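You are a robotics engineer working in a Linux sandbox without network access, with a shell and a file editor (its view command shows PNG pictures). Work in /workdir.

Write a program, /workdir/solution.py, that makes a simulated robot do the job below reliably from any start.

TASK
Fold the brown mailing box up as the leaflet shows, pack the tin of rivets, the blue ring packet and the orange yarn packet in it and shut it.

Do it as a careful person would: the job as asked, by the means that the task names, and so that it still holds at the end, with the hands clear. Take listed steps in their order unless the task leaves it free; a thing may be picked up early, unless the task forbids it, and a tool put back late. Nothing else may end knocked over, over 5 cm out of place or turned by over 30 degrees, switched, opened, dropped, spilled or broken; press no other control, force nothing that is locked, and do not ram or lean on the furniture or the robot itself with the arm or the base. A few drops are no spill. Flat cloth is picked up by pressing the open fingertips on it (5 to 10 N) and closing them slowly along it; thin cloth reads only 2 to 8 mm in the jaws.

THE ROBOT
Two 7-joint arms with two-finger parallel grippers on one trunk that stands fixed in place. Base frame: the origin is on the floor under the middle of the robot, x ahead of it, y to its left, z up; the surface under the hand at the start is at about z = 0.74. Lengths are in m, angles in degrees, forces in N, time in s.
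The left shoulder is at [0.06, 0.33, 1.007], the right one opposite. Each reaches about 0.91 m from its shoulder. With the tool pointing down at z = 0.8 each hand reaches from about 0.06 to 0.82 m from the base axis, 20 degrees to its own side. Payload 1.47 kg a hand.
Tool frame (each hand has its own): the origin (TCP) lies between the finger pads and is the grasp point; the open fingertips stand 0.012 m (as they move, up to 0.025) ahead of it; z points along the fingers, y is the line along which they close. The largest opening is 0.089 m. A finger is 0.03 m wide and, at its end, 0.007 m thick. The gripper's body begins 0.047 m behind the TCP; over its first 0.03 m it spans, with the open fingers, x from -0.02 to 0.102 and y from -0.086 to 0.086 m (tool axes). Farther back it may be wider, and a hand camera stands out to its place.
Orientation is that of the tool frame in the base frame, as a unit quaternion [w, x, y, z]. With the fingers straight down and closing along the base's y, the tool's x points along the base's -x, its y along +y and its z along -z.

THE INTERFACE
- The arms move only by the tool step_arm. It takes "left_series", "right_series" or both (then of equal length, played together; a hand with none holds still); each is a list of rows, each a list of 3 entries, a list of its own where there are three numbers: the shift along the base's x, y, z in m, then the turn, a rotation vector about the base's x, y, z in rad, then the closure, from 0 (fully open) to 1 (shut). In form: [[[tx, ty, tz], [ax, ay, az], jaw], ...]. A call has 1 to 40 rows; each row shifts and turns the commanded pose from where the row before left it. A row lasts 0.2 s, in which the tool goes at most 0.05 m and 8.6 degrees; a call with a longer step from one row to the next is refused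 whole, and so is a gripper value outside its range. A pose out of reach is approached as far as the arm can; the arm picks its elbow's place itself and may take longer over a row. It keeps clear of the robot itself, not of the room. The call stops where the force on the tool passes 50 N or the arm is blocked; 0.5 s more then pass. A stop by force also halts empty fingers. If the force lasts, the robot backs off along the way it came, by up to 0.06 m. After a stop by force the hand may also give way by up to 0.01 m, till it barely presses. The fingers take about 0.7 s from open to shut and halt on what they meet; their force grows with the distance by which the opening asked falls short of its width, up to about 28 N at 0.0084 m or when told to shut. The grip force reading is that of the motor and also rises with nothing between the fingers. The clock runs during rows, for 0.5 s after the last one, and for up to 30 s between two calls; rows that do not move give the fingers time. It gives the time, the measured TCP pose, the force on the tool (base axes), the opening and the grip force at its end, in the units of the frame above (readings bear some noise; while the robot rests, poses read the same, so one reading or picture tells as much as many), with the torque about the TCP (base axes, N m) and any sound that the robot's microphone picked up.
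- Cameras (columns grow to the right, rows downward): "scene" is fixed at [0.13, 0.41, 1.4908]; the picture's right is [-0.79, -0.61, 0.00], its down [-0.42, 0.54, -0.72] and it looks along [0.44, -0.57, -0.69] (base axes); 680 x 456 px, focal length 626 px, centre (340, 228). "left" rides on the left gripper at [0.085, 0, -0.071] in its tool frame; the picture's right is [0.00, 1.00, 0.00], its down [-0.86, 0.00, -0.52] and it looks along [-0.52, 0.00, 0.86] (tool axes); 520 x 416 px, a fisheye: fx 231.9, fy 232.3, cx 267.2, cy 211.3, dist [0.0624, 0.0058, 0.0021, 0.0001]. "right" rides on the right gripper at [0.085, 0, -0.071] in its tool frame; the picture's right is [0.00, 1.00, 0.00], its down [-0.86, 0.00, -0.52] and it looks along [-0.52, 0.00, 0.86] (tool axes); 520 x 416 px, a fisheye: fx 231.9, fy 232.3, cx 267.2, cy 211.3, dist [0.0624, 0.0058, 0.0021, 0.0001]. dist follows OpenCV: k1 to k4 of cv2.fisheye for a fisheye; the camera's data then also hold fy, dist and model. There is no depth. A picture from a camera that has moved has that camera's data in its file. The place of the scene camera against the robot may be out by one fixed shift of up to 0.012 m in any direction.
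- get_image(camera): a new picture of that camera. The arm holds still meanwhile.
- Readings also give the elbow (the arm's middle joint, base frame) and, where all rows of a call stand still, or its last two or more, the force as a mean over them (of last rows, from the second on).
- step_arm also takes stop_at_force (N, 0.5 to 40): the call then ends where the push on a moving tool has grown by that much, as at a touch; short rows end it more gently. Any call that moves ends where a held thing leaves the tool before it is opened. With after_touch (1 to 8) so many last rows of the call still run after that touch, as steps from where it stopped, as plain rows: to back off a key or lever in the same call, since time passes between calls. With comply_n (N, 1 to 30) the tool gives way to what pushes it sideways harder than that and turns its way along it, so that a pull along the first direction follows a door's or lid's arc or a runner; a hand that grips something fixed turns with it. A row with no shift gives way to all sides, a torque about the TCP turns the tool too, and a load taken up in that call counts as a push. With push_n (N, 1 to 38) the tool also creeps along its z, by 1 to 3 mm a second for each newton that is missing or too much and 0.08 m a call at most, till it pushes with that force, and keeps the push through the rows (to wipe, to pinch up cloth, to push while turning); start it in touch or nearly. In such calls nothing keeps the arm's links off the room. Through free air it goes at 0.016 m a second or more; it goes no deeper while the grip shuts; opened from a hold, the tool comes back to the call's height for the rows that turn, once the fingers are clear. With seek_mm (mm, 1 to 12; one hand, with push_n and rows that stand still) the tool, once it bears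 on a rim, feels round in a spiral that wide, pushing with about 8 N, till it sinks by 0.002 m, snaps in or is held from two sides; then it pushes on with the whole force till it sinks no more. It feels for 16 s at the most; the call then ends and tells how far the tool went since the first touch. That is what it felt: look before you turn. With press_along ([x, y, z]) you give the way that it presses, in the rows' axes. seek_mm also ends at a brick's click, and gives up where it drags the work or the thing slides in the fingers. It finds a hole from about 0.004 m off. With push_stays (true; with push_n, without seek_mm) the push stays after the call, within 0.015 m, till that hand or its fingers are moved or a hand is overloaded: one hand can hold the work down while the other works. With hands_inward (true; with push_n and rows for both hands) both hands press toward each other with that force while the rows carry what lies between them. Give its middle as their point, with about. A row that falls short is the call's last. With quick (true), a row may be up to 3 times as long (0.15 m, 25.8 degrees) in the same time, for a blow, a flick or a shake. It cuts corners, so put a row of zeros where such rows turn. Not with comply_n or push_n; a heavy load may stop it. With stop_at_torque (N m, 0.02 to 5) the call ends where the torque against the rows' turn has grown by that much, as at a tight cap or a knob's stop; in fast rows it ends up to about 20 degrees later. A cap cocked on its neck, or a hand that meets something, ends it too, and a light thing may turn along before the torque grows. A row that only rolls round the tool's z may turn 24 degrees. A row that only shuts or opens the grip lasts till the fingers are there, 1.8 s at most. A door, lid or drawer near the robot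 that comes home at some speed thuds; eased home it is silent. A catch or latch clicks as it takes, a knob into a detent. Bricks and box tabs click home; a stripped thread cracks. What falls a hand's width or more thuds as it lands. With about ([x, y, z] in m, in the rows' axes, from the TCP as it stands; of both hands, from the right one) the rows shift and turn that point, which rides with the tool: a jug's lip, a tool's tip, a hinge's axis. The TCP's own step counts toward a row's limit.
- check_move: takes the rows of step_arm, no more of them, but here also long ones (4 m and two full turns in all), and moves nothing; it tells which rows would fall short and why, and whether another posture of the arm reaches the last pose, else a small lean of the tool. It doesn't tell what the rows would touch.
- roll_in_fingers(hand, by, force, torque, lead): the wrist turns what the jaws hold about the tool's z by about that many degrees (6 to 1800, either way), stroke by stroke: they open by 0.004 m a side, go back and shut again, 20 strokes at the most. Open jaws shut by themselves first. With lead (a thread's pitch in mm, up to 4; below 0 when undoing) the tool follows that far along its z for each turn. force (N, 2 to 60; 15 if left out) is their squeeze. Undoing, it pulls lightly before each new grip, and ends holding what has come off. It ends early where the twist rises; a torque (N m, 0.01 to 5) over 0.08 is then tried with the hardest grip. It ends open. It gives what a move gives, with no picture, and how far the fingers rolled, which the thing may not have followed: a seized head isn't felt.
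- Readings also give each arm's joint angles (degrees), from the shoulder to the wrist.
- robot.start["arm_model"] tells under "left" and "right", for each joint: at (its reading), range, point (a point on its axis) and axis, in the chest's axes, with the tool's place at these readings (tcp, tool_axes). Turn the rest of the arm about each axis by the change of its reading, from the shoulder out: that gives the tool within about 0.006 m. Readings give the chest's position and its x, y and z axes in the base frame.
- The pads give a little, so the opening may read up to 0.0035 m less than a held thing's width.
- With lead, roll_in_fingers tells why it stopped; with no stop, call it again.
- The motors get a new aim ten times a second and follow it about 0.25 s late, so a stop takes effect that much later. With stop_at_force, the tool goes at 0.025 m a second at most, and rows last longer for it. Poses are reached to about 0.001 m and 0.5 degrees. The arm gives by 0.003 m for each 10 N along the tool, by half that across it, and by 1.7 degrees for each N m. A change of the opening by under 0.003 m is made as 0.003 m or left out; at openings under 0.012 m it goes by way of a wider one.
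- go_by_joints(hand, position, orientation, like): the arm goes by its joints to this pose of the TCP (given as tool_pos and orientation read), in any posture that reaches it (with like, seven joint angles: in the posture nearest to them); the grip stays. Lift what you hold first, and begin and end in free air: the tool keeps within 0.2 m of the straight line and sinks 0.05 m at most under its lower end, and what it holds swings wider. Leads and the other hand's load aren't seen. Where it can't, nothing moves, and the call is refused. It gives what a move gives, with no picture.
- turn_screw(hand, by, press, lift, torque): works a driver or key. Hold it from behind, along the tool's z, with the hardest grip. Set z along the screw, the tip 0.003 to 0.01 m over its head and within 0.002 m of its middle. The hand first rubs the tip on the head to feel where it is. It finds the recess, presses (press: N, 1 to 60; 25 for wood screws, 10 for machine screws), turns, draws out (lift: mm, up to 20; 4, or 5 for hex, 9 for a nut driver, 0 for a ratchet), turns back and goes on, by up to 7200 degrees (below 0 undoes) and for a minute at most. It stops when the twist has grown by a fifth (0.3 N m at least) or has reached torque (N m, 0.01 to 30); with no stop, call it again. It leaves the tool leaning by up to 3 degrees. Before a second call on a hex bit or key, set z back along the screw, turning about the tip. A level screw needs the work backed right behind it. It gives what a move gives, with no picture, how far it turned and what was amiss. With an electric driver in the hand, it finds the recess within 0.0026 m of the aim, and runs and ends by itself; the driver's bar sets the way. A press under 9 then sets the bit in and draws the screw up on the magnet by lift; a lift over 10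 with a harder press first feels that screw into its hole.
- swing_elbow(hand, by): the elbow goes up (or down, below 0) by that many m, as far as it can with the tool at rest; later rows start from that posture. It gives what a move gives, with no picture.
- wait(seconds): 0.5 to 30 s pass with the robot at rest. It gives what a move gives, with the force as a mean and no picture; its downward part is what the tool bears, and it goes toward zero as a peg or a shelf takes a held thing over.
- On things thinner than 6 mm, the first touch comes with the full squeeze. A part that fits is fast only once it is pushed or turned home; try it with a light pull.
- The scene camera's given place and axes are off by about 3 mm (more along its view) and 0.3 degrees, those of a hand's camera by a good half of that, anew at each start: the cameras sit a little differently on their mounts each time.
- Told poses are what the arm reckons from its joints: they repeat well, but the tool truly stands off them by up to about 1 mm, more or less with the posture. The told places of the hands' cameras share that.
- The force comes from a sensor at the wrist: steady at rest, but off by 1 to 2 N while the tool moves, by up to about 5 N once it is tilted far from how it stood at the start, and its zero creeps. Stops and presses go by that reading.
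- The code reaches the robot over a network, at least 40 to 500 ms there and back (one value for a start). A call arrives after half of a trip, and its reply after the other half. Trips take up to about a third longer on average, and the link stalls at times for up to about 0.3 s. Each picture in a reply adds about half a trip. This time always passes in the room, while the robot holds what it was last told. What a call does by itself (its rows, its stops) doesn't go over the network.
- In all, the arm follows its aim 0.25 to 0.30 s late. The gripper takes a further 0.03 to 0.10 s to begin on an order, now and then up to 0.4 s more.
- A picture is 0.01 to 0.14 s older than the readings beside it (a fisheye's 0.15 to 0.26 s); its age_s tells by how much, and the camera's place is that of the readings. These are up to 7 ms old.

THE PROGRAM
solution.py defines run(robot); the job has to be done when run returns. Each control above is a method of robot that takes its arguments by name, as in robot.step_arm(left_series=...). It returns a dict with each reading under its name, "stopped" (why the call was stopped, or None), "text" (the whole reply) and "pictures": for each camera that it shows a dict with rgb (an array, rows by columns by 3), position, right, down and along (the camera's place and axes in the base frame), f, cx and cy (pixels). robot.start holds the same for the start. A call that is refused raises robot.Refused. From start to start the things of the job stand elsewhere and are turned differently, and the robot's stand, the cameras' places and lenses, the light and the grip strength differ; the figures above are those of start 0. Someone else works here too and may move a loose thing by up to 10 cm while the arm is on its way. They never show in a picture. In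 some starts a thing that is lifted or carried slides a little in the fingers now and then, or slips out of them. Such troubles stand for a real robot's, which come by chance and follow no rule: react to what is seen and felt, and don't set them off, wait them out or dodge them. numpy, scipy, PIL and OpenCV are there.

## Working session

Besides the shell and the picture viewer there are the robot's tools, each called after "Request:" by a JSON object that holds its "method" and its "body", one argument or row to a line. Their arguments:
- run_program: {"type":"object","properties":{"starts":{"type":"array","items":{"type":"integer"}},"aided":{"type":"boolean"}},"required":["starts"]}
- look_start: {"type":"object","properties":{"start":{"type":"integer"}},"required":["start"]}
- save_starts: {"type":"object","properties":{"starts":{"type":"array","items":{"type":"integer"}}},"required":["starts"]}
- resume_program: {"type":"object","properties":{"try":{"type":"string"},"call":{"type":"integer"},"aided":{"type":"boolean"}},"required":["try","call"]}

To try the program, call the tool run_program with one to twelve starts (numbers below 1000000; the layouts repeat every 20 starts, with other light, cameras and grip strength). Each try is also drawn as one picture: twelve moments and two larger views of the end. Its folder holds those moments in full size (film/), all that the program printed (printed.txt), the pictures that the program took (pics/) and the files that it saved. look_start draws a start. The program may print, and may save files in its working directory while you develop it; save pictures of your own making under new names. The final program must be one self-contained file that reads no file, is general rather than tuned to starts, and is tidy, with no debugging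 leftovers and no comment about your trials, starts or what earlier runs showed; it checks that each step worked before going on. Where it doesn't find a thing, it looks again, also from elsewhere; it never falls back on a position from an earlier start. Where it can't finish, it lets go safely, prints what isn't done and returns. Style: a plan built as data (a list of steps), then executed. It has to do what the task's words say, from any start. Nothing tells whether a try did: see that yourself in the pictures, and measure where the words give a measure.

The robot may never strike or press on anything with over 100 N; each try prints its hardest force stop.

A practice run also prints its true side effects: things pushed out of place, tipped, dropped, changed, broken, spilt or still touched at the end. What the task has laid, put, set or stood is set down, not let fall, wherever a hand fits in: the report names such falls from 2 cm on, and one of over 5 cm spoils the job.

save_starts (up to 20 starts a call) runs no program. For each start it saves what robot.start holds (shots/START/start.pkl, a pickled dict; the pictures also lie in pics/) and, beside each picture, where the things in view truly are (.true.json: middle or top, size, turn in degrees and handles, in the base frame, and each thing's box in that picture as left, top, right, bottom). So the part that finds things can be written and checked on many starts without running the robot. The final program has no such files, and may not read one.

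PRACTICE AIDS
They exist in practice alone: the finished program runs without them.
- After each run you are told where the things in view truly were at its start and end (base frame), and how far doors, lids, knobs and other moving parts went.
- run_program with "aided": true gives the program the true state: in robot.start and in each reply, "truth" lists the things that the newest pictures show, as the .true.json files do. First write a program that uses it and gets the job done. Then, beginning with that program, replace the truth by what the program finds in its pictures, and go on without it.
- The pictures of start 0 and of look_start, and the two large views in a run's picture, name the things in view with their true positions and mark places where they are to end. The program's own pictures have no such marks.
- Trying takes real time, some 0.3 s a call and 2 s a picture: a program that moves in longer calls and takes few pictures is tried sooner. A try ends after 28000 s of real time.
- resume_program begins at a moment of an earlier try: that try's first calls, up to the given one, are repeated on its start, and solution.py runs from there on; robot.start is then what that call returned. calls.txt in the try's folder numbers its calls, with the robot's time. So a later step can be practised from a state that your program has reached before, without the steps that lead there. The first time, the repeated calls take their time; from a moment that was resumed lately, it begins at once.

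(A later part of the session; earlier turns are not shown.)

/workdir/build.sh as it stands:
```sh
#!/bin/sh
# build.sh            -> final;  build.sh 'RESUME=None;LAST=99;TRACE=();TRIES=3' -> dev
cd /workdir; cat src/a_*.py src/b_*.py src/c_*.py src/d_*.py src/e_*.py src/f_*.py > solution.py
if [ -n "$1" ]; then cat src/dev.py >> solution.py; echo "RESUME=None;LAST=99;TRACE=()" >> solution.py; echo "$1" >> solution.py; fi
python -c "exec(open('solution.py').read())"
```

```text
truly, at the start (base frame, m): brown mailing box middle [0.496, -0.154, 0.741], turned -180.0 degrees; tin of rivets middle [0.502, 0.196, 0.754], turned -89.0 degrees; brown mailing box inside top [0.496, -0.156, 0.743], turned -180.0 degrees; blue ring packet middle [0.582, 0.197, 0.754], turned -89.0 degrees; orange yarn packet middle [0.66, 0.198, 0.754], turned -89.0 degrees; brown mailing box right side middle [0.397, -0.155, 0.741], turned to -0.0 degrees (shut 90.0, open 0.0); brown mailing box right back ear middle [0.398, -0.253, 0.741], turned to 0.0 degrees (shut 90.0, open 0.0); brown mailing box back wall middle [0.497, -0.253, 0.741], turned to -0.0 degrees (shut 90.0, open 0.0); brown mailing box right front ear middle [0.396, -0.053, 0.741], turned to -0.0 degrees (shut 90.0, open 0.0); brown mailing box right lid wing middle [0.408, -0.351, 0.741], turned to 0.0 degrees (shut 90.0, open 0.0); brown mailing box front wall middle [0.496, -0.055, 0.741], turned to -0.0 degrees (shut 90.0, open 0.0); brown mailing box lid middle [0.497, -0.347, 0.741], turned to 0.0 degrees (shut 90.0, open 0.0); small picking board middle [0.582, 0.197, 0.743], turned -89.0 degrees; brown mailing box left side middle [0.595, -0.153, 0.741], turned to -0.0 degrees (shut 90.0, open 0.0); brown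 mailing box wall top middle [0.495, -0.029, 0.741], turned to -0.0 degrees (shut 90.0, open 0.0); brown mailing box left back ear middle [0.596, -0.252, 0.741], turned to 0.0 degrees (shut 90.0, open 0.0)
truly, at the end (base frame, m): brown mailing box middle [0.415, -0.129, 0.741], turned -177.0 degrees; brown mailing box inside top [0.415, -0.131, 0.743], turned -177.0 degrees; brown mailing box wall top middle [0.411, -0.056, 0.786], turned to 91.1 degrees (shut 90.0, open 0.0); brown mailing box back wall middle [0.42, -0.207, 0.764], turned to 87.1 degrees (shut 90.0, open 0.0); brown mailing box lid flap middle [0.412, -0.064, 0.771], turned to 87.6 degrees (shut 90.0, open 0.0); brown mailing box lid middle [0.416, -0.136, 0.788], turned to 91.7 degrees (shut 90.0, open 0.0); brown mailing box front wall middle [0.411, -0.053, 0.764], turned to 89.3 degrees (shut 90.0, open 0.0); brown mailing box inner wall middle [0.411, -0.06, 0.764], turned to 88.0 degrees (shut 90.0, open 0.0); brown mailing box left back ear middle [0.471, -0.2, 0.764], turned to 89.3 degrees (shut 90.0, open 0.0); brown mailing box left front ear middle [0.459, -0.053, 0.764], turned to 89.6 degrees (shut 90.0, open 0.0); brown mailing box left lid wing middle [0.486, -0.129, 0.771], turned to 94.8 degrees (shut 90.0, open 0.0); brown mailing box right side middle [0.339, -0.134, 0.764], turned to 89.3 degrees (shut 90.0, open 0.0); brown mailing box left side middle [0.492, -0.125, 0.764], turned to 89.2 degrees (shut 90.0, open 0.0); small picking board middle [0.582, 0.197, 0.743], turned -89.0 degrees
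truly, parts that move: brown mailing box right side turns from 90 (shut) to 0 (open) degrees: -0 at the start, -0 to 123.3 on the way, 89.3 at the end; brown mailing box right back ear turns from 90 (shut) to 0 (open) degrees: 0 at the start, 0 to 152.5 on the way, 89.3 at the end; brown mailing box back wall turns from 90 (shut) to 0 (open) degrees: -0 at the start, -0.9 to 91.3 on the way, 87.1 at the end; brown mailing box right front ear turns from 90 (shut) to 0 (open) degrees: -0 at the start, -0 to 136.4 on the way, 89.6 at the end; brown mailing box right lid wing turns from 90 (shut) to 0 (open) degrees: 0 at the start, 0 to 162 on the way, 96.3 at the end; brown mailing box front wall turns from 90 (shut) to 0 (open) degrees: -0 at the start, -0.2 to 90.5 on the way, 89.3 at the end; brown mailing box lid turns from 90 (shut) to 0 (open) degrees: 0 at the start, -0.2 to 92.1 on the way, 91.7 at the end; brown mailing box left side turns from 90 (shut) to 0 (open) degrees: -0 at the start, -0 to 124.5 on the way, 89.2 at the end
Could not fold up the near side: the panel's edge slipped off the finger
Could not fold up the near side: the panel's edge slipped off the finger
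The box is folded, packed and shut.

start 115: the program ran to its end; ended at 782 s after 410 calls; force stops 0; side effects: none; picture: runs/068_start115/film.png
truly, at the start (base frame, m): brown mailing box middle [0.416, -0.178, 0.741], turned 148.0 degrees; tin of rivets middle [0.42, 0.246, 0.754], turned 146.0 degrees; brown mailing box inside top [0.415, -0.179, 0.743], turned 148.0 degrees; blue ring packet middle [0.376, 0.179, 0.754], turned 146.0 degrees; orange yarn packet middle [0.333, 0.114, 0.754], turned 146.0 degrees; brown mailing box front wall middle [0.468, -0.093, 0.741], turned to -0.0 degrees (shut 90.0, open 0.0); brown mailing box left side middle [0.5, -0.23, 0.741], turned to 0.0 degrees (shut 90.0, open 0.0); brown mailing box wall top middle [0.481, -0.071, 0.741], turned to -0.0 degrees (shut 90.0, open 0.0); brown mailing box right side middle [0.331, -0.126, 0.741], turned to 0.0 degrees (shut 90.0, open 0.0); brown mailing box left front ear middle [0.553, -0.143, 0.741], turned to -0.0 degrees (shut 90.0, open 0.0); brown mailing box back wall middle [0.364, -0.262, 0.741], turned to -0.0 degrees (shut 90.0, open 0.0); brown mailing box inner wall middle [0.495, -0.049, 0.741], turned to 0.0 degrees (shut 90.0, open 0.0); brown mailing box right front ear middle [0.385, -0.039, 0.741], turned to -0.0 degrees (shut 90.0, open 0.0); small picking board middle [0.376, 0.179, 0.743], turned 146.0 degrees; brown mailing box left back ear middle [0.448, -0.313, 0.741], turned to 0.0 degrees (shut 90.0, open 0.0); brown mailing box right back ear middle [0.28, -0.21, 0.741], turned to 0.0 degrees (shut 90.0, open 0.0)
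truly, at the end (base frame, m): brown mailing box middle [0.424, -0.156, 0.741], turned 177.0 degrees; brown mailing box inside top [0.424, -0.157, 0.743], turned 177.0 degrees; brown mailing box wall top middle [0.427, -0.082, 0.787], turned to 90.0 degrees (shut 90.0, open 0.0); brown mailing box back wall middle [0.42, -0.232, 0.764], turned to 89.0 degrees (shut 90.0, open 0.0); brown mailing box lid middle [0.423, -0.161, 0.785], turned to 92.0 degrees (shut 90.0, open 0.0); brown mailing box front wall middle [0.427, -0.079, 0.764], turned to 89.3 degrees (shut 90.0, open 0.0); brown mailing box lid flap middle [0.427, -0.09, 0.766], turned to 88.0 degrees (shut 90.0, open 0.0); brown mailing box inner wall middle [0.427, -0.086, 0.764], turned to 89.1 degrees (shut 90.0, open 0.0); brown mailing box left back ear middle [0.472, -0.231, 0.764], turned to 89.5 degrees (shut 90.0, open 0.0); brown mailing box left front ear middle [0.475, -0.084, 0.764], turned to 89.6 degrees (shut 90.0, open 0.0); brown mailing box right lid wing middle [0.353, -0.156, 0.768], turned to 95.7 degrees (shut 90.0, open 0.0); brown mailing box left lid wing middle [0.494, -0.162, 0.768], turned to 94.0 degrees (shut 90.0, open 0.0); brown mailing box right side middle [0.347, -0.152, 0.764], turned to 89.2 degrees (shut 90.0, open 0.0); brown mailing box left side middle [0.5, -0.159, 0.764], turned to 89.2 degrees (shut 90.0, open 0.0); small picking board middle [0.376, 0.179, 0.743], turned 146.0 degrees; box folding leaflet middle [0.72, -0.198, 0.873], turned -104.0 degrees
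truly, parts that move: brown mailing box front wall turns from 90 (shut) to 0 (open) degrees: -0 at the start, -0.2 to 90.6 on the way, 89.3 at the end; brown mailing box left side turns from 90 (shut) to 0 (open) degrees: 0 at the start, 0 to 125.2 on the way, 89.2 at the end; brown mailing box wall top turns from 90 (shut) to 0 (open) degrees: -0 at the start, -0 to 92.3 on the way, 90 at the end; brown mailing box right side turns from 90 (shut) to 0 (open) degrees: 0 at the start, 0 to 125.1 on the way, 89.2 at the end; brown mailing box left front ear turns from 90 (shut) to 0 (open) degrees: -0 at the start, -0 to 137.9 on the way, 89.6 at the end; brown mailing box back wall turns from 90 (shut) to 0 (open) degrees: -0 at the start, -0.8 to 91.4 on the way, 89 at the end; brown mailing box inner wall turns from 90 (shut) to 0 (open) degrees: 0 at the start, 0 to 119.4 on the way, 89.1 at the end; brown mailing box right front ear turns from 90 (shut) to 0 (open) degrees: -0 at the start, -0 to 137.7 on the way, 89.6 at the end
The box is folded, packed and shut.

start 116: the program ran to its end; ended at 789 s after 411 calls; force stops 0; side effects: none; picture: runs/068_start116/film.png
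truly, at the start (base frame, m): brown mailing box middle [0.503, -0.243, 0.741], turned -169.0 degrees; tin of rivets middle [0.588, 0.115, 0.754], turned 99.0 degrees; brown mailing box inside top [0.503, -0.245, 0.743], turned -169.0 degrees; blue ring packet middle [0.509, 0.102, 0.754], turned 99.0 degrees; orange yarn packet middle [0.432, 0.09, 0.754], turned 99.0 degrees; brown mailing box right front ear middle [0.386, -0.162, 0.741], turned to -0.0 degrees (shut 90.0, open 0.0); brown mailing box right side middle [0.405, -0.262, 0.741], turned to -0.0 degrees (shut 90.0, open 0.0); brown mailing box front wall middle [0.484, -0.146, 0.741], turned to -0.0 degrees (shut 90.0, open 0.0); brown mailing box wall top middle [0.479, -0.12, 0.741], turned to -0.0 degrees (shut 90.0, open 0.0); brown mailing box inner wall middle [0.474, -0.095, 0.741], turned to 0.0 degrees (shut 90.0, open 0.0); brown mailing box right back ear middle [0.424, -0.359, 0.741], turned to 0.0 degrees (shut 90.0, open 0.0); brown mailing box back wall middle [0.521, -0.341, 0.741], turned to -0.0 degrees (shut 90.0, open 0.0); brown mailing box left front ear middle [0.581, -0.125, 0.741], turned to -0.0 degrees (shut 90.0, open 0.0); brown mailing box left side middle [0.6, -0.225, 0.741], turned to -0.0 degrees (shut 90.0, open 0.0); small picking board middle [0.509, 0.102, 0.743], turned 99.0 degrees; brown mailing box left back ear middle [0.618, -0.322, 0.741], turned to 0.0 degrees (shut 90.0, open 0.0)
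truly, at the end (base frame, m): brown mailing box middle [0.489, -0.095, 0.741], turned -179.0 degrees; brown mailing box inside top [0.489, -0.097, 0.743], turned -179.0 degrees; brown mailing box wall top middle [0.488, -0.022, 0.787], turned to 89.9 degrees (shut 90.0, open 0.0); brown mailing box back wall middle [0.49, -0.173, 0.764], turned to 87.3 degrees (shut 90.0, open 0.0); brown mailing box lid middle [0.489, -0.102, 0.785], turned to 93.5 degrees (shut 90.0, open 0.0); brown mailing box front wall middle [0.488, -0.018, 0.764], turned to 89.3 degrees (shut 90.0, open 0.0); brown mailing box lid flap middle [0.488, -0.03, 0.766], turned to 86.0 degrees (shut 90.0, open 0.0); brown mailing box inner wall middle [0.488, -0.025, 0.764], turned to 89.2 degrees (shut 90.0, open 0.0); brown mailing box left back ear middle [0.541, -0.168, 0.764], turned to 89.4 degrees (shut 90.0, open 0.0); brown mailing box left front ear middle [0.536, -0.021, 0.764], turned to 89.6 degrees (shut 90.0, open 0.0); small picking board middle [0.509, 0.102, 0.743], turned 99.0 degrees; brown mailing box left lid wing middle [0.559, -0.099, 0.768], turned to 95.0 degrees (shut 90.0, open 0.0); brown mailing box right side middle [0.412, -0.096, 0.764], turned to 89.3 degrees (shut 90.0, open 0.0); brown mailing box left side middle [0.566, -0.094, 0.764], turned to 89.3 degrees (shut 90.0, open 0.0); box folding leaflet middle [0.815, -0.114, 0.873], turned -74.0 degrees
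truly, parts that move: brown mailing box right front ear turns from 90 (shut) to 0 (open) degrees: -0 at the start, -0 to 135.3 on the way, 89.6 at the end; brown mailing box right side turns from 90 (shut) to 0 (open) degrees: -0 at the start, -0 to 126.9 on the way, 89.3 at the end; brown mailing box front wall turns from 90 (shut) to 0 (open) degrees: -0 at the start, -0.2 to 90.5 on the way, 89.3 at the end; brown mailing box wall top turns from 90 (shut) to 0 (open) degrees: -0 at the start, -0 to 92.3 on the way, 89.9 at the end; brown mailing box inner wall turns from 90 (shut) to 0 (open) degrees: 0 at the start, 0 to 117.9 on the way, 89.2 at the end; brown mailing box right back ear turns from 90 (shut) to 0 (open) degrees: 0 at the start, 0 to 153.6 on the way, 89.4 at the end; brown mailing box back wall turns from 90 (shut) to 0 (open) degrees: -0 at the start, -0.7 to 90.8 on the way, 87.3 at the end; brown mailing box left front ear turns from 90 (shut) to 0 (open) degrees: -0 at the start, -0 to 136.9 on the way, 89.6 at the end
The box is folded, packed and shut.

start 117: the program ran to its end; ended at 924 s after 479 calls; force stops 0; side effects: none; picture: runs/068_start117/film.png
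truly, at the start (base frame, m): brown mailing box middle [0.561, -0.275, 0.741], turned -159.0 degrees; tin of rivets middle [0.52, 0.025, 0.754], turned -8.0 degrees; brown mailing box inside top [0.561, -0.277, 0.743], turned -159.0 degrees; blue ring packet middle [0.531, 0.104, 0.754], turned -8.0 degrees; orange yarn packet middle [0.541, 0.182, 0.754], turned -8.0 degrees; small picking board middle [0.531, 0.104, 0.743], turned -8.0 degrees; brown mailing box right front ear middle [0.431, -0.216, 0.741], turned to -0.0 degrees (shut 90.0, open 0.0); brown mailing box wall top middle [0.515, -0.159, 0.741], turned to -0.0 degrees (shut 90.0, open 0.0); brown mailing box inner wall middle [0.506, -0.135, 0.741], turned to 0.0 degrees (shut 90.0, open 0.0); brown mailing box front wall middle [0.525, -0.183, 0.741], turned to -0.0 degrees (shut 90.0, open 0.0); brown mailing box right side middle [0.468, -0.311, 0.741], turned to -0.0 degrees (shut 90.0, open 0.0); brown mailing box left front ear middle [0.616, -0.144, 0.741], turned to -0.0 degrees (shut 90.0, open 0.0); brown mailing box right back ear middle [0.504, -0.403, 0.741], turned to 0.0 degrees (shut 90.0, open 0.0); red club t-shirt middle [0.611, 0.428, 0.77], its own corners (two of the hem, then the upper outer ends) [[0.577, 0.412, 0.747], [0.604, 0.41, 0.741], [0.669, 0.342, 0.741], [0.583, 0.528, 0.741]], the middle of its top edge [0.653, 0.454, 0.741], 21% lying open; brown mailing box left side middle [0.653, -0.239, 0.741], turned to -0.0 degrees (shut 90.0, open 0.0); brown mailing box back wall middle [0.597, -0.368, 0.741], turned to -0.0 degrees (shut 90.0, open 0.0)
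truly, at the end (base frame, m): brown mailing box middle [0.441, -0.129, 0.741], turned -180.0 degrees; brown mailing box inside top [0.441, -0.131, 0.743], turned -180.0 degrees; brown mailing box wall top middle [0.44, -0.056, 0.787], turned to 90.6 degrees (shut 90.0, open 0.0); brown mailing box back wall middle [0.441, -0.207, 0.764], turned to 87.3 degrees (shut 90.0, open 0.0); brown mailing box lid middle [0.441, -0.137, 0.786], turned to 93.4 degrees (shut 90.0, open 0.0); brown mailing box front wall middle [0.44, -0.053, 0.764], turned to 89.3 degrees (shut 90.0, open 0.0); brown mailing box lid flap middle [0.44, -0.064, 0.767], turned to 86.2 degrees (shut 90.0, open 0.0); brown mailing box inner wall middle [0.44, -0.06, 0.764], turned to 88.5 degrees (shut 90.0, open 0.0); brown mailing box left back ear middle [0.492, -0.203, 0.764], turned to 89.4 degrees (shut 90.0, open 0.0); brown mailing box left front ear middle [0.489, -0.056, 0.764], turned to 89.6 degrees (shut 90.0, open 0.0); brown mailing box left lid wing middle [0.511, -0.134, 0.769], turned to 94.9 degrees (shut 90.0, open 0.0); brown mailing box right side middle [0.364, -0.13, 0.764], turned to 89.2 degrees (shut 90.0, open 0.0); brown mailing box left side middle [0.517, -0.129, 0.764], turned to 89.2 degrees (shut 90.0, open 0.0); small picking board middle [0.531, 0.104, 0.743], turned -8.0 degrees
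truly, parts that move: brown mailing box right front ear turns from 90 (shut) to 0 (open) degrees: -0 at the start, -0 to 136.5 on the way, 89.6 at the end; brown mailing box wall top turns from 90 (shut) to 0 (open) degrees: -0 at the start, -0 to 92.9 on the way, 90.6 at the end; brown mailing box inner wall turns from 90 (shut) to 0 (open) degrees: 0 at the start, 0 to 119.2 on the way, 88.5 at the end; brown mailing box front wall turns from 90 (shut) to 0 (open) degrees: -0 at the start, -0.2 to 90.5 on the way, 89.3 at the end; brown mailing box right side turns from 90 (shut) to 0 (open) degrees: -0 at the start, -0 to 125.2 on the way, 89.2 at the end; brown mailing box left front ear turns from 90 (shut) to 0 (open) degrees: -0 at the start, -0 to 135.1 on the way, 89.6 at the end; brown mailing box right back ear turns from 90 (shut) to 0 (open) degrees: 0 at the start, 0 to 153 on the way, 89.4 at the end; brown mailing box left side turns from 90 (shut) to 0 (open) degrees: -0 at the start, -0 to 125.2 on the way, 89.2 at the end
Could not roll the front over and lock its tabs: the tabs did not click into their slots
The box is folded, packed and shut.

start 118: the program ran to its end; ended at 852 s after 445 calls; force stops 0; side effects: none; picture: runs/068_start118/film.png
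truly, at the start (base frame, m): brown mailing box middle [0.623, -0.187, 0.741], turned 169.0 degrees; tin of rivets middle [0.613, 0.102, 0.754], turned 77.0 degrees; brown mailing box inside top [0.623, -0.188, 0.743], turned 169.0 degrees; blue ring packet middle [0.535, 0.12, 0.754], turned 77.0 degrees; orange yarn packet middle [0.459, 0.138, 0.754], turned 77.0 degrees; small picking board middle [0.535, 0.12, 0.743], turned 77.0 degrees; brown mailing box right side middle [0.526, -0.167, 0.741], turned to -0.0 degrees (shut 90.0, open 0.0); brown mailing box right back ear middle [0.507, -0.264, 0.741], turned to 0.0 degrees (shut 90.0, open 0.0); brown mailing box right front ear middle [0.546, -0.068, 0.741], turned to -0.0 degrees (shut 90.0, open 0.0); brown mailing box right lid wing middle [0.498, -0.362, 0.741], turned to 0.0 degrees (shut 90.0, open 0.0); brown mailing box back wall middle [0.604, -0.284, 0.741], turned to -0.0 degrees (shut 90.0, open 0.0); red club t-shirt middle [0.561, 0.378, 0.77], its own corners (two of the hem, then the upper outer ends) [[0.527, 0.362, 0.747], [0.554, 0.36, 0.741], [0.619, 0.292, 0.741], [0.533, 0.478, 0.741]], the middle of its top edge [0.604, 0.404, 0.741], 21% lying open; brown mailing box inner wall middle [0.652, -0.039, 0.741], turned to 0.0 degrees (shut 90.0, open 0.0); brown mailing box front wall middle [0.642, -0.089, 0.741], turned to -0.0 degrees (shut 90.0, open 0.0); brown mailing box wall top middle [0.647, -0.064, 0.741], turned to -0.0 degrees (shut 90.0, open 0.0); brown mailing box lid middle [0.586, -0.376, 0.741], turned to 0.0 degrees (shut 90.0, open 0.0)
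truly, at the end (base frame, m): brown mailing box middle [0.443, -0.132, 0.741], turned -178.0 degrees; brown mailing box inside top [0.443, -0.134, 0.743], turned -178.0 degrees; brown mailing box wall top middle [0.441, -0.058, 0.786], turned to 91.3 degrees (shut 90.0, open 0.0); brown mailing box back wall middle [0.445, -0.21, 0.764], turned to 87.2 degrees (shut 90.0, open 0.0); brown mailing box front wall middle [0.441, -0.055, 0.764], turned to 89.3 degrees (shut 90.0, open 0.0); brown mailing box lid middle [0.443, -0.139, 0.786], turned to 93.2 degrees (shut 90.0, open 0.0); brown mailing box lid flap middle [0.441, -0.067, 0.767], turned to 86.4 degrees (shut 90.0, open 0.0); brown mailing box inner wall middle [0.441, -0.062, 0.764], turned to 87.8 degrees (shut 90.0, open 0.0); brown mailing box left back ear middle [0.496, -0.204, 0.764], turned to 89.3 degrees (shut 90.0, open 0.0); brown mailing box left front ear middle [0.489, -0.057, 0.764], turned to 89.6 degrees (shut 90.0, open 0.0); brown mailing box right lid wing middle [0.372, -0.138, 0.769], turned to 94.7 degrees (shut 90.0, open 0.0); brown mailing box left lid wing middle [0.513, -0.134, 0.769], turned to 95.0 degrees (shut 90.0, open 0.0); brown mailing box right side middle [0.366, -0.134, 0.764], turned to 89.3 degrees (shut 90.0, open 0.0); brown mailing box left side middle [0.519, -0.13, 0.764], turned to 89.3 degrees (shut 90.0, open 0.0); small picking board middle [0.535, 0.12, 0.743], turned 77.0 degrees; red club t-shirt middle [0.561, 0.378, 0.77], its own corners (two of the hem, then the upper outer ends) [[0.527, 0.362, 0.747], [0.554, 0.36, 0.741], [0.619, 0.292, 0.741], [0.533, 0.478, 0.741]], the middle of its top edge [0.604, 0.404, 0.741], 21% lying open
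truly, parts that move: brown mailing box right side turns from 90 (shut) to 0 (open) degrees: -0 at the start, -0 to 126.3 on the way, 89.3 at the end; brown mailing box right back ear turns from 90 (shut) to 0 (open) degrees: 0 at the start, 0 to 152.8 on the way, 89.3 at the end; brown mailing box right front ear turns from 90 (shut) to 0 (open) degrees: -0 at the start, -0 to 136.6 on the way, 89.6 at the end; brown mailing box right lid wing turns from 90 (shut) to 0 (open) degrees: 0 at the start, 0 to 159.7 on the way, 94.7 at the end; brown mailing box back wall turns from 90 (shut) to 0 (open) degrees: -0 at the start, -0.7 to 91.4 on the way, 87.2 at the end; brown mailing box inner wall turns from 90 (shut) to 0 (open) degrees: 0 at the start, 0 to 114.9 on the way, 87.8 at the end; brown mailing box front wall turns from 90 (shut) to 0 (open) degrees: -0 at the start, -0.2 to 90.5 on the way, 89.3 at the end; brown mailing box wall top turns from 90 (shut) to 0 (open) degrees: -0 at the start, -0 to 93.4 on the way, 91.3 at the end
Could not fold up the near side: the panel's edge slipped off the finger
The box is folded, packed and shut.

start 119: the program ran to its end; ended at 943 s after 414 calls; force stops 0; side effects: none; picture: runs/068_start119/film.png
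truly, at the start (base frame, m): brown mailing box middle [0.511, -0.177, 0.741], turned -179.0 degrees; tin of rivets middle [0.555, 0.134, 0.754], turned -97.0 degrees; brown mailing box inside top [0.511, -0.179, 0.743], turned -179.0 degrees; blue ring packet middle [0.634, 0.124, 0.754], turned -97.0 degrees; orange yarn packet middle [0.712, 0.114, 0.754], turned -97.0 degrees; brown mailing box right side middle [0.412, -0.178, 0.741], turned to -0.0 degrees (shut 90.0, open 0.0); brown mailing box right back ear middle [0.413, -0.277, 0.741], turned to 0.0 degrees (shut 90.0, open 0.0); small picking board middle [0.634, 0.124, 0.743], turned -97.0 degrees; brown mailing box right front ear middle [0.411, -0.077, 0.741], turned to -0.0 degrees (shut 90.0, open 0.0); brown mailing box back wall middle [0.512, -0.277, 0.741], turned to -0.0 degrees (shut 90.0, open 0.0); brown mailing box front wall middle [0.51, -0.078, 0.741], turned to -0.0 degrees (shut 90.0, open 0.0); brown mailing box wall top middle [0.51, -0.052, 0.741], turned to -0.0 degrees (shut 90.0, open 0.0); brown mailing box right lid wing middle [0.424, -0.374, 0.741], turned to 0.0 degrees (shut 90.0, open 0.0); brown mailing box inner wall middle [0.51, -0.027, 0.741], turned to 0.0 degrees (shut 90.0, open 0.0); brown mailing box left side middle [0.61, -0.177, 0.741], turned to -0.0 degrees (shut 90.0, open 0.0); brown mailing box lid middle [0.513, -0.371, 0.741], turned to 0.0 degrees (shut 90.0, open 0.0)
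truly, at the end (base frame, m): brown mailing box middle [0.487, -0.093, 0.741], turned 180.0 degrees; brown mailing box inside top [0.487, -0.094, 0.743], turned 180.0 degrees; brown mailing box wall top middle [0.487, -0.019, 0.787], turned to 89.0 degrees (shut 90.0, open 0.0); brown mailing box back wall middle [0.486, -0.169, 0.764], turned to 89.1 degrees (shut 90.0, open 0.0); brown mailing box front wall middle [0.487, -0.016, 0.764], turned to 89.3 degrees (shut 90.0, open 0.0); brown mailing box lid middle [0.487, -0.098, 0.786], turned to 91.5 degrees (shut 90.0, open 0.0); brown mailing box lid flap middle [0.487, -0.027, 0.767], turned to 88.5 degrees (shut 90.0, open 0.0); brown mailing box inner wall middle [0.487, -0.023, 0.764], turned to 90.1 degrees (shut 90.0, open 0.0); brown mailing box left back ear middle [0.538, -0.166, 0.764], turned to 89.5 degrees (shut 90.0, open 0.0); brown mailing box left front ear middle [0.535, -0.019, 0.764], turned to 89.6 degrees (shut 90.0, open 0.0); brown mailing box left lid wing middle [0.557, -0.096, 0.769], turned to 94.2 degrees (shut 90.0, open 0.0); brown mailing box right side middle [0.41, -0.092, 0.764], turned to 89.1 degrees (shut 90.0, open 0.0); brown mailing box left side middle [0.564, -0.093, 0.764], turned to 89.1 degrees (shut 90.0, open 0.0); small picking board middle [0.634, 0.124, 0.743], turned -97.0 degrees
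truly, parts that move: brown mailing box right side turns from 90 (shut) to 0 (open) degrees: -0 at the start, -0 to 125.8 on the way, 89.1 at the end; brown mailing box right back ear turns from 90 (shut) to 0 (open) degrees: 0 at the start, 0 to 154.9 on the way, 90.6 at the end; brown mailing box right front ear turns from 90 (shut) to 0 (open) degrees: -0 at the start, -0 to 135.9 on the way, 89.6 at the end; brown mailing box back wall turns from 90 (shut) to 0 (open) degrees: -0 at the start, -0.7 to 91.4 on the way, 89.1 at the end; brown mailing box front wall turns from 90 (shut) to 0 (open) degrees: -0 at the start, -0.2 to 90.5 on the way, 89.3 at the end; brown mailing box wall top turns from 90 (shut) to 0 (open) degrees: -0 at the start, -0 to 91.4 on the way, 89 at the end; brown mailing box right lid wing turns from 90 (shut) to 0 (open) degrees: 0 at the start, 0 to 159.3 on the way, 94.8 at the end; brown mailing box inner wall turns from 90 (shut) to 0 (open) degrees: 0 at the start, 0 to 119 on the way, 90.1 at the end
The box is folded, packed and shut.

start 109: the program ran to its end; ended at 830 s after 419 calls; force stops 0; side effects: none; picture: runs/068_start109/film.png
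truly, at the start (base frame, m): brown mailing box middle [0.402, -0.054, 0.741], turned 178.0 degrees; tin of rivets middle [0.366, 0.262, 0.754], turned -78.0 degrees; brown mailing box inside top [0.402, -0.056, 0.743], turned 178.0 degrees; blue ring packet middle [0.444, 0.278, 0.754], turned -78.0 degrees; orange yarn packet middle [0.52, 0.294, 0.754], turned -78.0 degrees; small picking board middle [0.444, 0.278, 0.743], turned -78.0 degrees; red club t-shirt middle [0.461, 0.528, 0.77], its own corners (two of the hem, then the upper outer ends) [[0.427, 0.512, 0.747], [0.454, 0.51, 0.741], [0.519, 0.442, 0.741], [0.433, 0.628, 0.741]], the middle of its top edge [0.503, 0.554, 0.741], 21% lying open; brown mailing box left front ear middle [0.504, 0.044, 0.741], turned to -0.0 degrees (shut 90.0, open 0.0); brown mailing box front wall middle [0.405, 0.045, 0.741], turned to -0.0 degrees (shut 90.0, open 0.0); brown mailing box left side middle [0.501, -0.058, 0.741], turned to 0.0 degrees (shut 90.0, open 0.0); brown mailing box wall top middle [0.406, 0.071, 0.741], turned to -0.0 degrees (shut 90.0, open 0.0); brown mailing box inner wall middle [0.407, 0.096, 0.741], turned to 0.0 degrees (shut 90.0, open 0.0); box folding leaflet middle [0.702, -0.087, 0.873], turned -94.0 degrees; brown mailing box right front ear middle [0.306, 0.051, 0.741], turned to -0.0 degrees (shut 90.0, open 0.0); brown mailing box left back ear middle [0.497, -0.156, 0.741], turned to 0.0 degrees (shut 90.0, open 0.0); brown mailing box right side middle [0.303, -0.051, 0.741], turned to 0.0 degrees (shut 90.0, open 0.0)
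truly, at the end (base frame, m): brown mailing box middle [0.415, -0.131, 0.741], turned -177.0 degrees; brown mailing box inside top [0.415, -0.132, 0.743], turned -177.0 degrees; brown mailing box wall top middle [0.412, -0.057, 0.787], turned to 90.4 degrees (shut 90.0, open 0.0); brown mailing box back wall middle [0.419, -0.208, 0.764], turned to 87.3 degrees (shut 90.0, open 0.0); brown mailing box lid middle [0.415, -0.138, 0.786], turned to 93.2 degrees (shut 90.0, open 0.0); brown mailing box front wall middle [0.412, -0.054, 0.764], turned to 89.3 degrees (shut 90.0, open 0.0); brown mailing box lid flap middle [0.412, -0.065, 0.767], turned to 86.3 degrees (shut 90.0, open 0.0); brown mailing box inner wall middle [0.412, -0.061, 0.764], turned to 88.7 degrees (shut 90.0, open 0.0); brown mailing box left back ear middle [0.47, -0.202, 0.764], turned to 89.4 degrees (shut 90.0, open 0.0); brown mailing box left front ear middle [0.46, -0.055, 0.764], turned to 89.6 degrees (shut 90.0, open 0.0); brown mailing box right lid wing middle [0.345, -0.138, 0.769], turned to 96.2 degrees (shut 90.0, open 0.0); brown mailing box left lid wing middle [0.486, -0.132, 0.769], turned to 94.1 degrees (shut 90.0, open 0.0); brown mailing box right side middle [0.338, -0.134, 0.764], turned to 89.2 degrees (shut 90.0, open 0.0); brown mailing box left side middle [0.492, -0.127, 0.764], turned to 89.2 degrees (shut 90.0, open 0.0); box folding leaflet middle [0.702, -0.087, 0.873], turned -94.0 degrees; small picking board middle [0.444, 0.278, 0.743], turned -78.0 degrees
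truly, parts that move: brown mailing box left front ear turns from 90 (shut) to 0 (open) degrees: -0 at the start, -0 to 138.3 on the way, 89.6 at the end; brown mailing box front wall turns from 90 (shut) to 0 (open) degrees: -0 at the start, -0.2 to 90.5 on the way, 89.3 at the end; brown mailing box left side turns from 90 (shut) to 0 (open) degrees: 0 at the start, 0 to 125.4 on the way, 89.2 at the end; brown mailing box wall top turns from 90 (shut) to 0 (open) degrees: -0 at the start, -0 to 92.6 on the way, 90.4 at the end; brown mailing box inner wall turns from 90 (shut) to 0 (open) degrees: 0 at the start, 0 to 118.8 on the way, 88.7 at the end; brown mailing box right front ear turns from 90 (shut) to 0 (open) degrees: -0 at the start, -0 to 136.2 on the way, 89.6 at the end; brown mailing box left back ear turns from 90 (shut) to 0 (open) degrees: 0 at the start, 0 to 152.8 on the way, 89.4 at the end; brown mailing box right side turns from 90 (shut) to 0 (open) degrees: 0 at the start, 0 to 122.8 on the way, 89.2 at the end
Could not fold up the near side: the panel's edge slipped off the finger
The box is folded, packed and shut.
```

View /workdir/runs/068_start100/film.png

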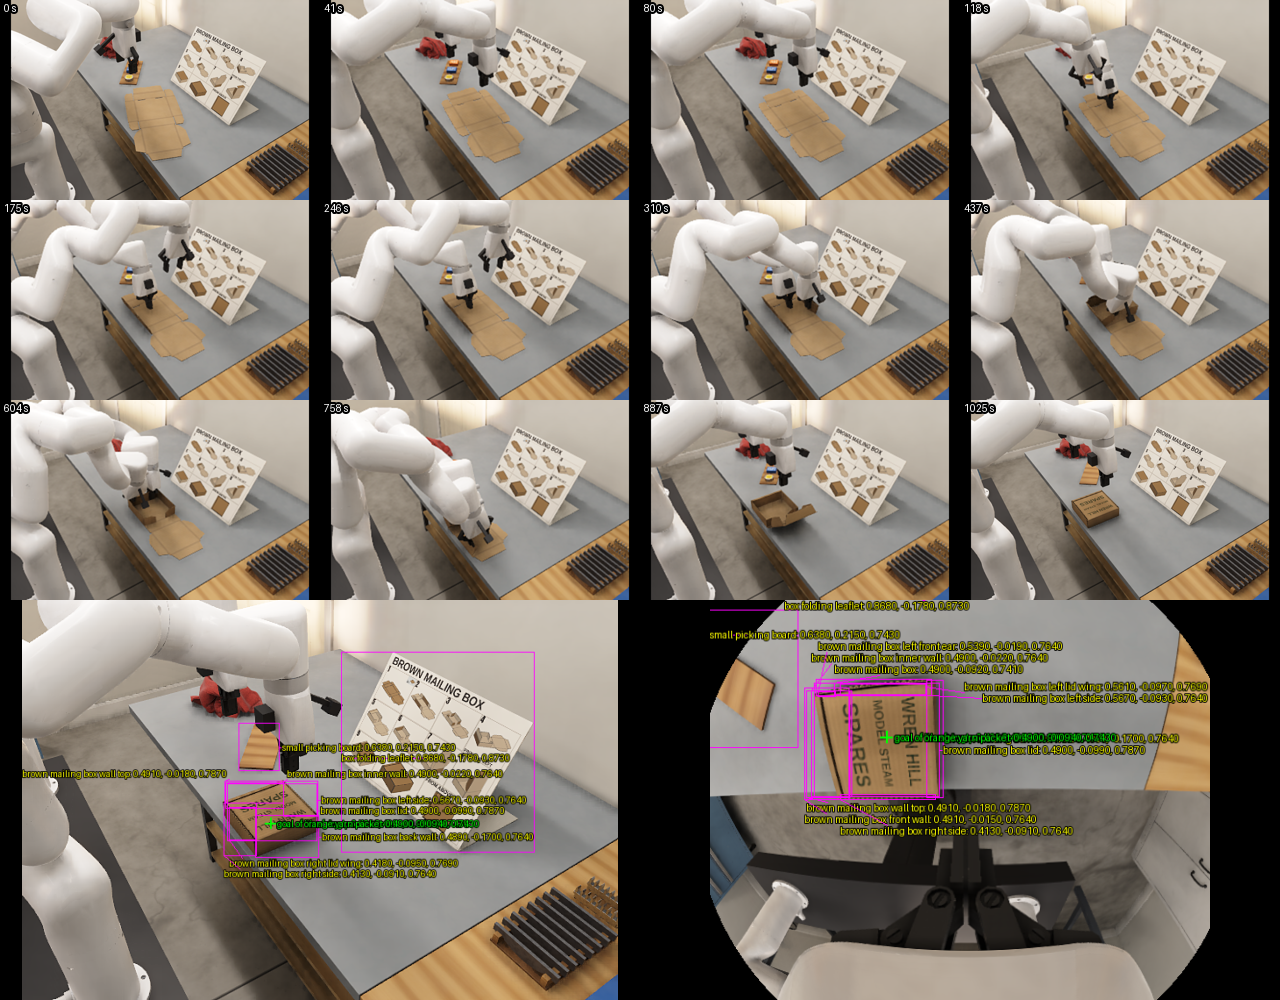

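```bash
cd /workdir; ls runs/068_start114; ls runs/068_start114/film runs/068_start114/pics | head -40; head -30 runs/068_start114/calls.txt | cut -c1-220; diff src_062/e_skills.py src/e_skills.py; cat src/dev.py
```

```text
calls.txt
film
film.png
pics
printed.txt
solution.py
runs/068_start114/film:
00_0s.png
01_42s.png
02_68s.png
03_105s.png
04_148s.png
05_194s.png
06_269s.png
07_342s.png
08_477s.png
09_659s.png
10_730s.png
11_853s.png

runs/068_start114/pics:
000_left.json
000_left.png
000_right.json
000_right.png
000_scene.json
000_scene.png
009_left.json
009_left.png
010_right.json
010_right.png
023_left.json
023_left.png
024_right.json
024_right.png
037_left.json
037_left.png
038_right.json
038_right.png
042_left.json
042_left.png
043_right.json
043_right.png
047_left.json
047_left.png
048_right.json
1 1.2 s step_arm
2 2.5 s step_arm
3 6.7 s go_by_joints
4 10.5 s go_by_joints
5 11.6 s step_arm
6 12.8 s step_arm
7 12.9 s get_image
8 13.2 s get_image
9 16.9 s step_arm
10 19.7 s step_arm
11 21.4 s step_arm
12 24.6 s step_arm
13 26.2 s step_arm
14 29.6 s step_arm
15 35.2 s step_arm
16 37.3 s step_arm
17 39.3 s step_arm
18 39.4 s get_image
19 39.7 s get_image
20 41.6 s step_arm
21 43.9 s step_arm
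22 45.5 s step_arm
23 48.9 s step_arm
24 50.6 s step_arm
25 53.9 s step_arm
26 56.3 s step_arm
27 58.2 s step_arm
28 60.4 s step_arm
29 60.5 s get_image
30 60.8 s get_image
54,56c54,55
< def roomy_place(job, inset, margin, y):
<     """The box set square near the table's edge, at this y or as far left as the things on the table allow."""
<     goal = job.box.but({"x": max(job.edge + inset, 420), "y": 0, "yaw": 180})
---
> def things_beside(job, margin):
>     """Points that the box has to stay to the right of."""
58c57,62
<     things = np.vstack([clutter(job.box, job.shots, job.edge) - (0, margin), *(seen.place[:2] - (0, 75) for seen in items)])
---
>     return np.vstack([clutter(job.box, job.shots, job.edge) - (0, margin), *(seen.place[:2] - (0, 75) for seen in items)])
> 
> 
> def roomy_place(job, things, inset, y):
>     """The box set square so far in from the table's edge, at this y or as far left as the things allow."""
>     goal = job.box.but({"x": max(job.edge + inset, 420), "y": 0, "yaw": 180})
72,73c76,78
<     share = min(1, 150 / max(np.linalg.norm(goal.world(spot) - box.world(spot)) for spot in spots.values()))
<     stages = [box.moved(part * shift, part * twist) for part in np.linspace(0, share, 5)]
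---
>     lengths = {hand: np.linalg.norm(box.moved(shift, twist).world(spot) - box.world(spot)) for hand, spot in spots.items()}
>     longest = max(1, *lengths.values())
>     stages = [box.moved(part * shift, part * twist) for part in np.linspace(0, min(1, 150 / longest), 5)]
83c88,90
<     pressed = {hand: hands.aim[hand].place - 2.5 * UP - way[0].place for hand, way in ways.items()}
---
>     # The hand with the shorter way presses less, so that the box can turn under it.
>     pressed = {hand: hands.aim[hand].place - (0.5 + 2 * lengths[hand] / longest) * UP - way[0].place
>                for hand, way in ways.items()}
88,91c95,97
< def slide(job, inset, margin, y):
<     """Bring the box to where both hands can work on it; it goes left last, past what lies there."""
<     goal = roomy_place(job, inset, margin, y)
<     for _ in range(10):
---
> def slide(job, goal):
>     """Drag the box till it is at a place; it goes left last, past what lies there."""
>     for drags in range(10):
94c100
<         if max(across, along) < 12 and twist < 4:
---
>         if max(across, along, 3 * twist) < max(10, 3 * drags):
103,106c109,117
< def bring_near(job, spot, reach, y):
<     """Slide the box left if a spot of it is too far from the left shoulder."""
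<     if job.hands.arms["left"].span(job.box.world((*spot, 0)))[0] > reach:
<         slide(job, 115, 18, y)
---
> def bring_near(job, spot, reach, insets, margin, y, always=False):
>     """Slide the box so that a spot of it is in reach of the left shoulder, no nearer the table's edge than need be."""
>     def in_reach(box):
>         return job.hands.arms["left"].span(box.world((*spot, 0)))[0] < reach
> 
>     if always or not in_reach(job.box):
>         things = things_beside(job, margin)
>         goals = [roomy_place(job, things, inset, y) for inset in insets]
>         slide(job, next(filter(in_reach, goals), goals[-1]))
114c125
<         return job.box.pad(hinge + level(way) * reach + UP * height, pointing_down(camera, 5, way), 62, way)
---
>         return job.box.pad(hinge + level(way) * reach + UP * height, pointing_down(camera, 7, way), 62, way)
159c170
<     beside = job.box.pad(hinge[0] + level(way) * (length + 8), pointing_down(camera, 5, way), 62, way)
---
>     beside = job.box.pad(hinge[0] + level(way) * (length + 8), pointing_down(camera, 7, way), 62, way)


# ======================= DEV HOOKS (never in the final file)
import pickle, glob, copy, builtins, time, traceback
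np.set_printoptions(suppress=True, linewidth=220, precision=1)
def log(*a):
    with open('log.txt','a') as f: builtins.print(*a,file=f)
print=log
TN={'near side':'right side','far side':'left side','near front ear':'right front ear','far front ear':'left front ear','near back ear':'right back ear','far back ear':'left back ear','front wall':'front wall','wall top':'wall top','inner wall':'inner wall','back wall':'back wall','lid':'lid','near wing':'right lid wing','far wing':'left lid wing','flap':'lid flap'}
AB=lambda n:n if n in('lid','flap','tilt') else ''.join(w[0] for w in n.split())
PIV={'right side':(76.5,0),'left side':(-76.5,0),'front wall':(0,-76.5),'back wall':(0,76.5)}
class Spy:
    def __init__(s,robot,n=0): s._r=robot; s.n=n; s.start=robot.start; s.Refused=robot.Refused; s.T={}; s.reset(); s.job=None; s.trace=False; s.last=None
    def reset(s): s.j6=[999,999]; s.j5=[0,0]; s.cl=999; s.F=[0,0]; s.j7=[0,0]; s.j4=[999,999]
    def __getattr__(s,k):
        f=getattr(s._r,k)
        def g(**kw):
            s.n+=1; r=f(**kw); s.last=r if k!='get_image' else s.last
            for t in r.get('truth') or []: s.T[t['name']]=t
            for i,h in enumerate(HANDS):
                q=r.get(h+'_joint angles')
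                if q: s.j6[i]=min(s.j6[i],q[5]); s.j5[i]=max(s.j5[i],abs(q[4])); s.j7[i]=max(s.j7[i],abs(q[6])); s.j4[i]=min(s.j4[i],q[3]); s.F[i]=max(s.F[i],np.linalg.norm(r[h+'_wrist_force']))
            x=[l[:200] for l in r.get('text','').split('\n') if ('heard' in l or 'stopped' in l or 'reach' in l) and not l.startswith('stops so far') and 'as much as was asked' not in l]
            if x: log('    @%d'%s.n,x)
            if s.trace and k in('step_arm','wait'): s.state('   @%d'%s.n,True)
            return r
        return g
    def true_box(s):
        b=s.T.get('brown mailing box')
        if not b: return None
        out=Box({n:s.T['brown mailing box '+m]['now'] for n,m in TN.items() if 'now' in s.T.get('brown mailing box '+m,{})})
        yaw=b['yaw']; tilt=b['tilt']; c=np.array(b['centre'])*1000
        a,d=s.T.get('brown mailing box right side'),s.T.get('brown mailing box left side')
        if a and d:
            v=np.array(a['pivot'])-d['pivot']; y2=np.degrees(np.arctan2(v[1],v[0]))
            if abs(wrap(y2-yaw))<1: yaw=yaw+wrap(y2-yaw)/2
        o=c-turn(UP,yaw)@tipped((0,0,1.5),tilt)
        out.update(x=o[0],y=o[1],yaw=yaw,tilt=tilt); out['back wall']=out['back wall']-tilt
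        return out
    def state(s,tag,hands=False):
        t=s.true_box(); b=s.job.box; o=''
        if hands:
            for h in HANDS:
                H=s.job.hands; H.reading=s.last; p=H.pose(h); tip=b.local(p.place+p.axes[:,2]*tip_reach(p.gap))
                if tip[2]<190: o+='%s%s g%.0f F%s '%(h[0],np.round(tip),p.gap,H.force(h)@b.axes)+(str(vec(*s.last[h+'_joint angles'])) if h in JOINTS else '')
        if t:
            o+='err%s %.1f '%(b.local(t.origin)[:2],wrap(t['yaw']-b['yaw']))
            o+=' '.join(('%s=%.1f' if hands else '%s=%.0f')%(AB(n),t[n])+('/%.0f'%b[n] if not hands and abs(b[n]-t[n])>4 else '') for n in (SHOW if hands and SHOW else list(TN)+['tilt']) if (abs(t[n])>1.5 or abs(b[n])>4) and (hands or not (b[n]==90 and abs(t[n]-90)<2.5)))
            o+=''.join(' %s%s'%(i.name[0],np.round(t.local(from_robot(s.T[i.name]['centre']))).astype(int)) for i in ITEMS if i.name in s.T and np.abs(t.local(from_robot(s.T[i.name]['centre']))).max()<100)
        else: o+=' '.join('%s=%.0f'%(AB(n),b[n]) for n in list(TN)+['tilt'] if abs(b[n])>1 and b[n]!=90)
        log(tag,o)
_in_steps=in_steps
def in_steps(start,stops,step,swing):
    fr=_in_steps(start,stops,step,swing)
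    for f in fr:
        A,B=(hand_balls({**start,**f}[h]) for h in HANDS)
        SPY.cl=min(SPY.cl,(np.linalg.norm(A[:,None,:3]-B[None,:,:3],axis=2)-A[:,3][:,None]-B[:,3][None]).min())
    return fr
_move=Hands.move
def split(self,step=45,swing=8,still=0,touch=None,**ways):
    n=len(next(iter(ways.values())))
    if not (SPY.trace and SPLIT) or touch or n<2: return _move(self,step,swing,still,touch,**ways)
    for k in range(n): _move(self,step,swing,still if k==n-1 else 0,None,**{h:[w[k]] for h,w in ways.items()})
Hands.move=split; SPLIT=True
_agreement=agreement
def agreement(box,charts):
    a=_agreement(box,charts); SPY.agree.append(round(float(a),2))
    SPY.looks.append((SPY.n,dict(box),dict(SPY.true_box() or {}),[(c.shot.picture,c.shot.clear,SPY.job.hands.mounting[h].copy()) for c,h in zip(charts,HANDS)])); return a
_me=mounting_errors
def mounting_errors(box,shots):
    t0=time.time(); e=_me(box,shots); log('   mount',{h:np.round(v,2).tolist() for h,v in e.items()},'%.0fs'%(time.time()-t0))
    pickle.dump((dict(box),dict(SPY.true_box() or {}),{h:[(s.picture,s.clear) for s in v] for h,v in shots.items()}),open('calib.pkl','wb')); return e
_sight=sight
def sight(item,shots,middle,reach):
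    r=_sight(item,shots,middle,reach); t=SPY.T.get(item.name)
    SPY.sights.append((SPY.n,item.name,middle,reach,t,[(s.picture,np.packbits(s.clear),s.eye,s.axes) for s in shots]))
    o='none' if r is None else '%s y%.0f m%.2f'%(np.round(r.place[:2]),r.yaw%180,r.misfit)
    if t and r: o+=' err%s z%.0f y%.0f t%.0f'%(np.array(t['centre'][:2])*1000-r.place[:2],t['centre'][2]*1000-740,t['yaw']%180,t['tilt'])
    if VERBOSE or r is None or (t and np.abs(np.array(t['centre'][:2])*1000-r.place[:2]).max()>6): log('      see',item.name[:4],reach,o)
    return r
VERBOSE=False; SHOW=None; JOINTS=()
def run(robot):
    global SPY
    first=0; SPY=Spy(robot); SPY.agree=[]; SPY.looks=[]; SPY.sights=[]
    if RESUME:
        m,first=min(((pickle.load(open('/workdir/runs/%s/marks.pkl'%r,'rb'))[k],k) for r,k in RESUME),key=lambda c:abs(c[0]['reading']['time']-robot.start['time']))
        SPY.n=m['n']; SPY.T=m['T']; SPY.start={**m['reading'],**robot.start,'arm_model':m['arms'],'chest position':[0,0,1.0068]}
    job=Job(SPY); SPY.job=job; SPY.last=SPY.start; marks={}
    if RESUME:
        job.hands.aim={h:Pose(*a) for h,a in m['aim'].items()}; job.box=Box(m['box'])
        for k,v in m['rest'].items(): setattr(job,k,v)
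        job.hands.mounting=m['mount']; job.shots=[Shot(p,m['mount'][k],np.vstack([hand_balls(job.hands.pose(h)) for h in HANDS])) for p,k in zip(m['shots'],HANDS)]
    try:
        for number,step in list(enumerate(PLAN))[first:LAST+1]:
            marks[number]=copy.deepcopy(dict(n=SPY.n,mount=job.hands.mounting,T=SPY.T,arms=SPY.start['arm_model'],reading={k:v for k,v in job.hands.reading.items() if k!='pictures'},aim={h:tuple(a) for h,a in job.hands.aim.items()},box=dict(job.box),shots=[s.picture for s in job.shots],rest={k:v for k,v in vars(job).items() if k not in('hands','box','shots')}))
            pickle.dump(marks,open('marks.pkl','wb'))
            SPY.reset(); SPY.agree=[]; SPY.trace=number in TRACE; n0=SPY.n
            ok=carry_out(job,step); SPY.trace=False
            SPY.state('%d %s @%d t%.0f [%.0f %.0f %.0f] ag%s cl%.0f F%.0f/%.0f j4 %.0f/%.0f j5 %.0f/%.0f j6 %.0f/%.0f j7 %.0f/%.0f |'%(number,step.name[-16:],n0,job.hands.reading['time'],job.box['x'],job.box['y'],job.box['yaw'],SPY.agree,SPY.cl,*SPY.F,*SPY.j4,*SPY.j5,*SPY.j6,*SPY.j7))
            if not ok: log('GAVE UP'); break
        else:
            marks[number+1]=copy.deepcopy(dict(n=SPY.n,mount=job.hands.mounting,T=SPY.T,arms=SPY.start['arm_model'],reading={k:v for k,v in job.hands.reading.items() if k!='pictures'},aim={h:tuple(a) for h,a in job.hands.aim.items()},box=dict(job.box),shots=[s.picture for s in job.shots],rest={k:v for k,v in vars(job).items() if k not in('hands','box','shots')}))
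            pickle.dump(marks,open('marks.pkl','wb')); log('END @%d'%SPY.n)
    except Exception: log(traceback.format_exc())
    pickle.dump(SPY.looks,open('looks.pkl','wb')); pickle.dump(SPY.sights,open('sights.pkl','wb'))
_co=carry_out
def carry_out(job,step):
    ok=_co(job,step)
    if CREEP and step.name=='shut the lid':
        for _ in range(2):
            job.hands.wait(30); job.hands.shot('left'); job.hands.shot('right'); t=SPY.true_box(); log('   creep',[round(t[n],1) for n in('back wall','lid','flap')])
    return ok
CREEP=False
_drag=drag
def drag(job,goal):
    b=job.box; log('    drag from [%.0f %.0f %.1f] to [%.0f %.0f %.0f]'%(b['x'],b['y'],b['yaw'],goal['x'],goal['y'],goal['yaw']))
    try: _drag(job,goal)
    except Setback as e: log('     drag:',e); raise
```

```bash
cd /workdir && ./build.sh 'LAST=4;TRACE=(3,4);SPLIT=False;SHOW=["near side","far side"]' && cat tr.sh
```

```text
#!/bin/sh
# tr.sh RUN FROM TO : compact trace
awk -v a=$2 -v b=$3 '{n=$1; sub("@","",n); if ($1 !~ /^@/ || (n+0>=a && n+0<=b)) print}' /workdir/runs/$1/log.txt | sed -e 's/\.\([] ]\)/\1/g' -e 's/  */ /g' -e 's/\[ /[/g' -e 's/ \]/]/g' | cut -c1-${4:-170}
```

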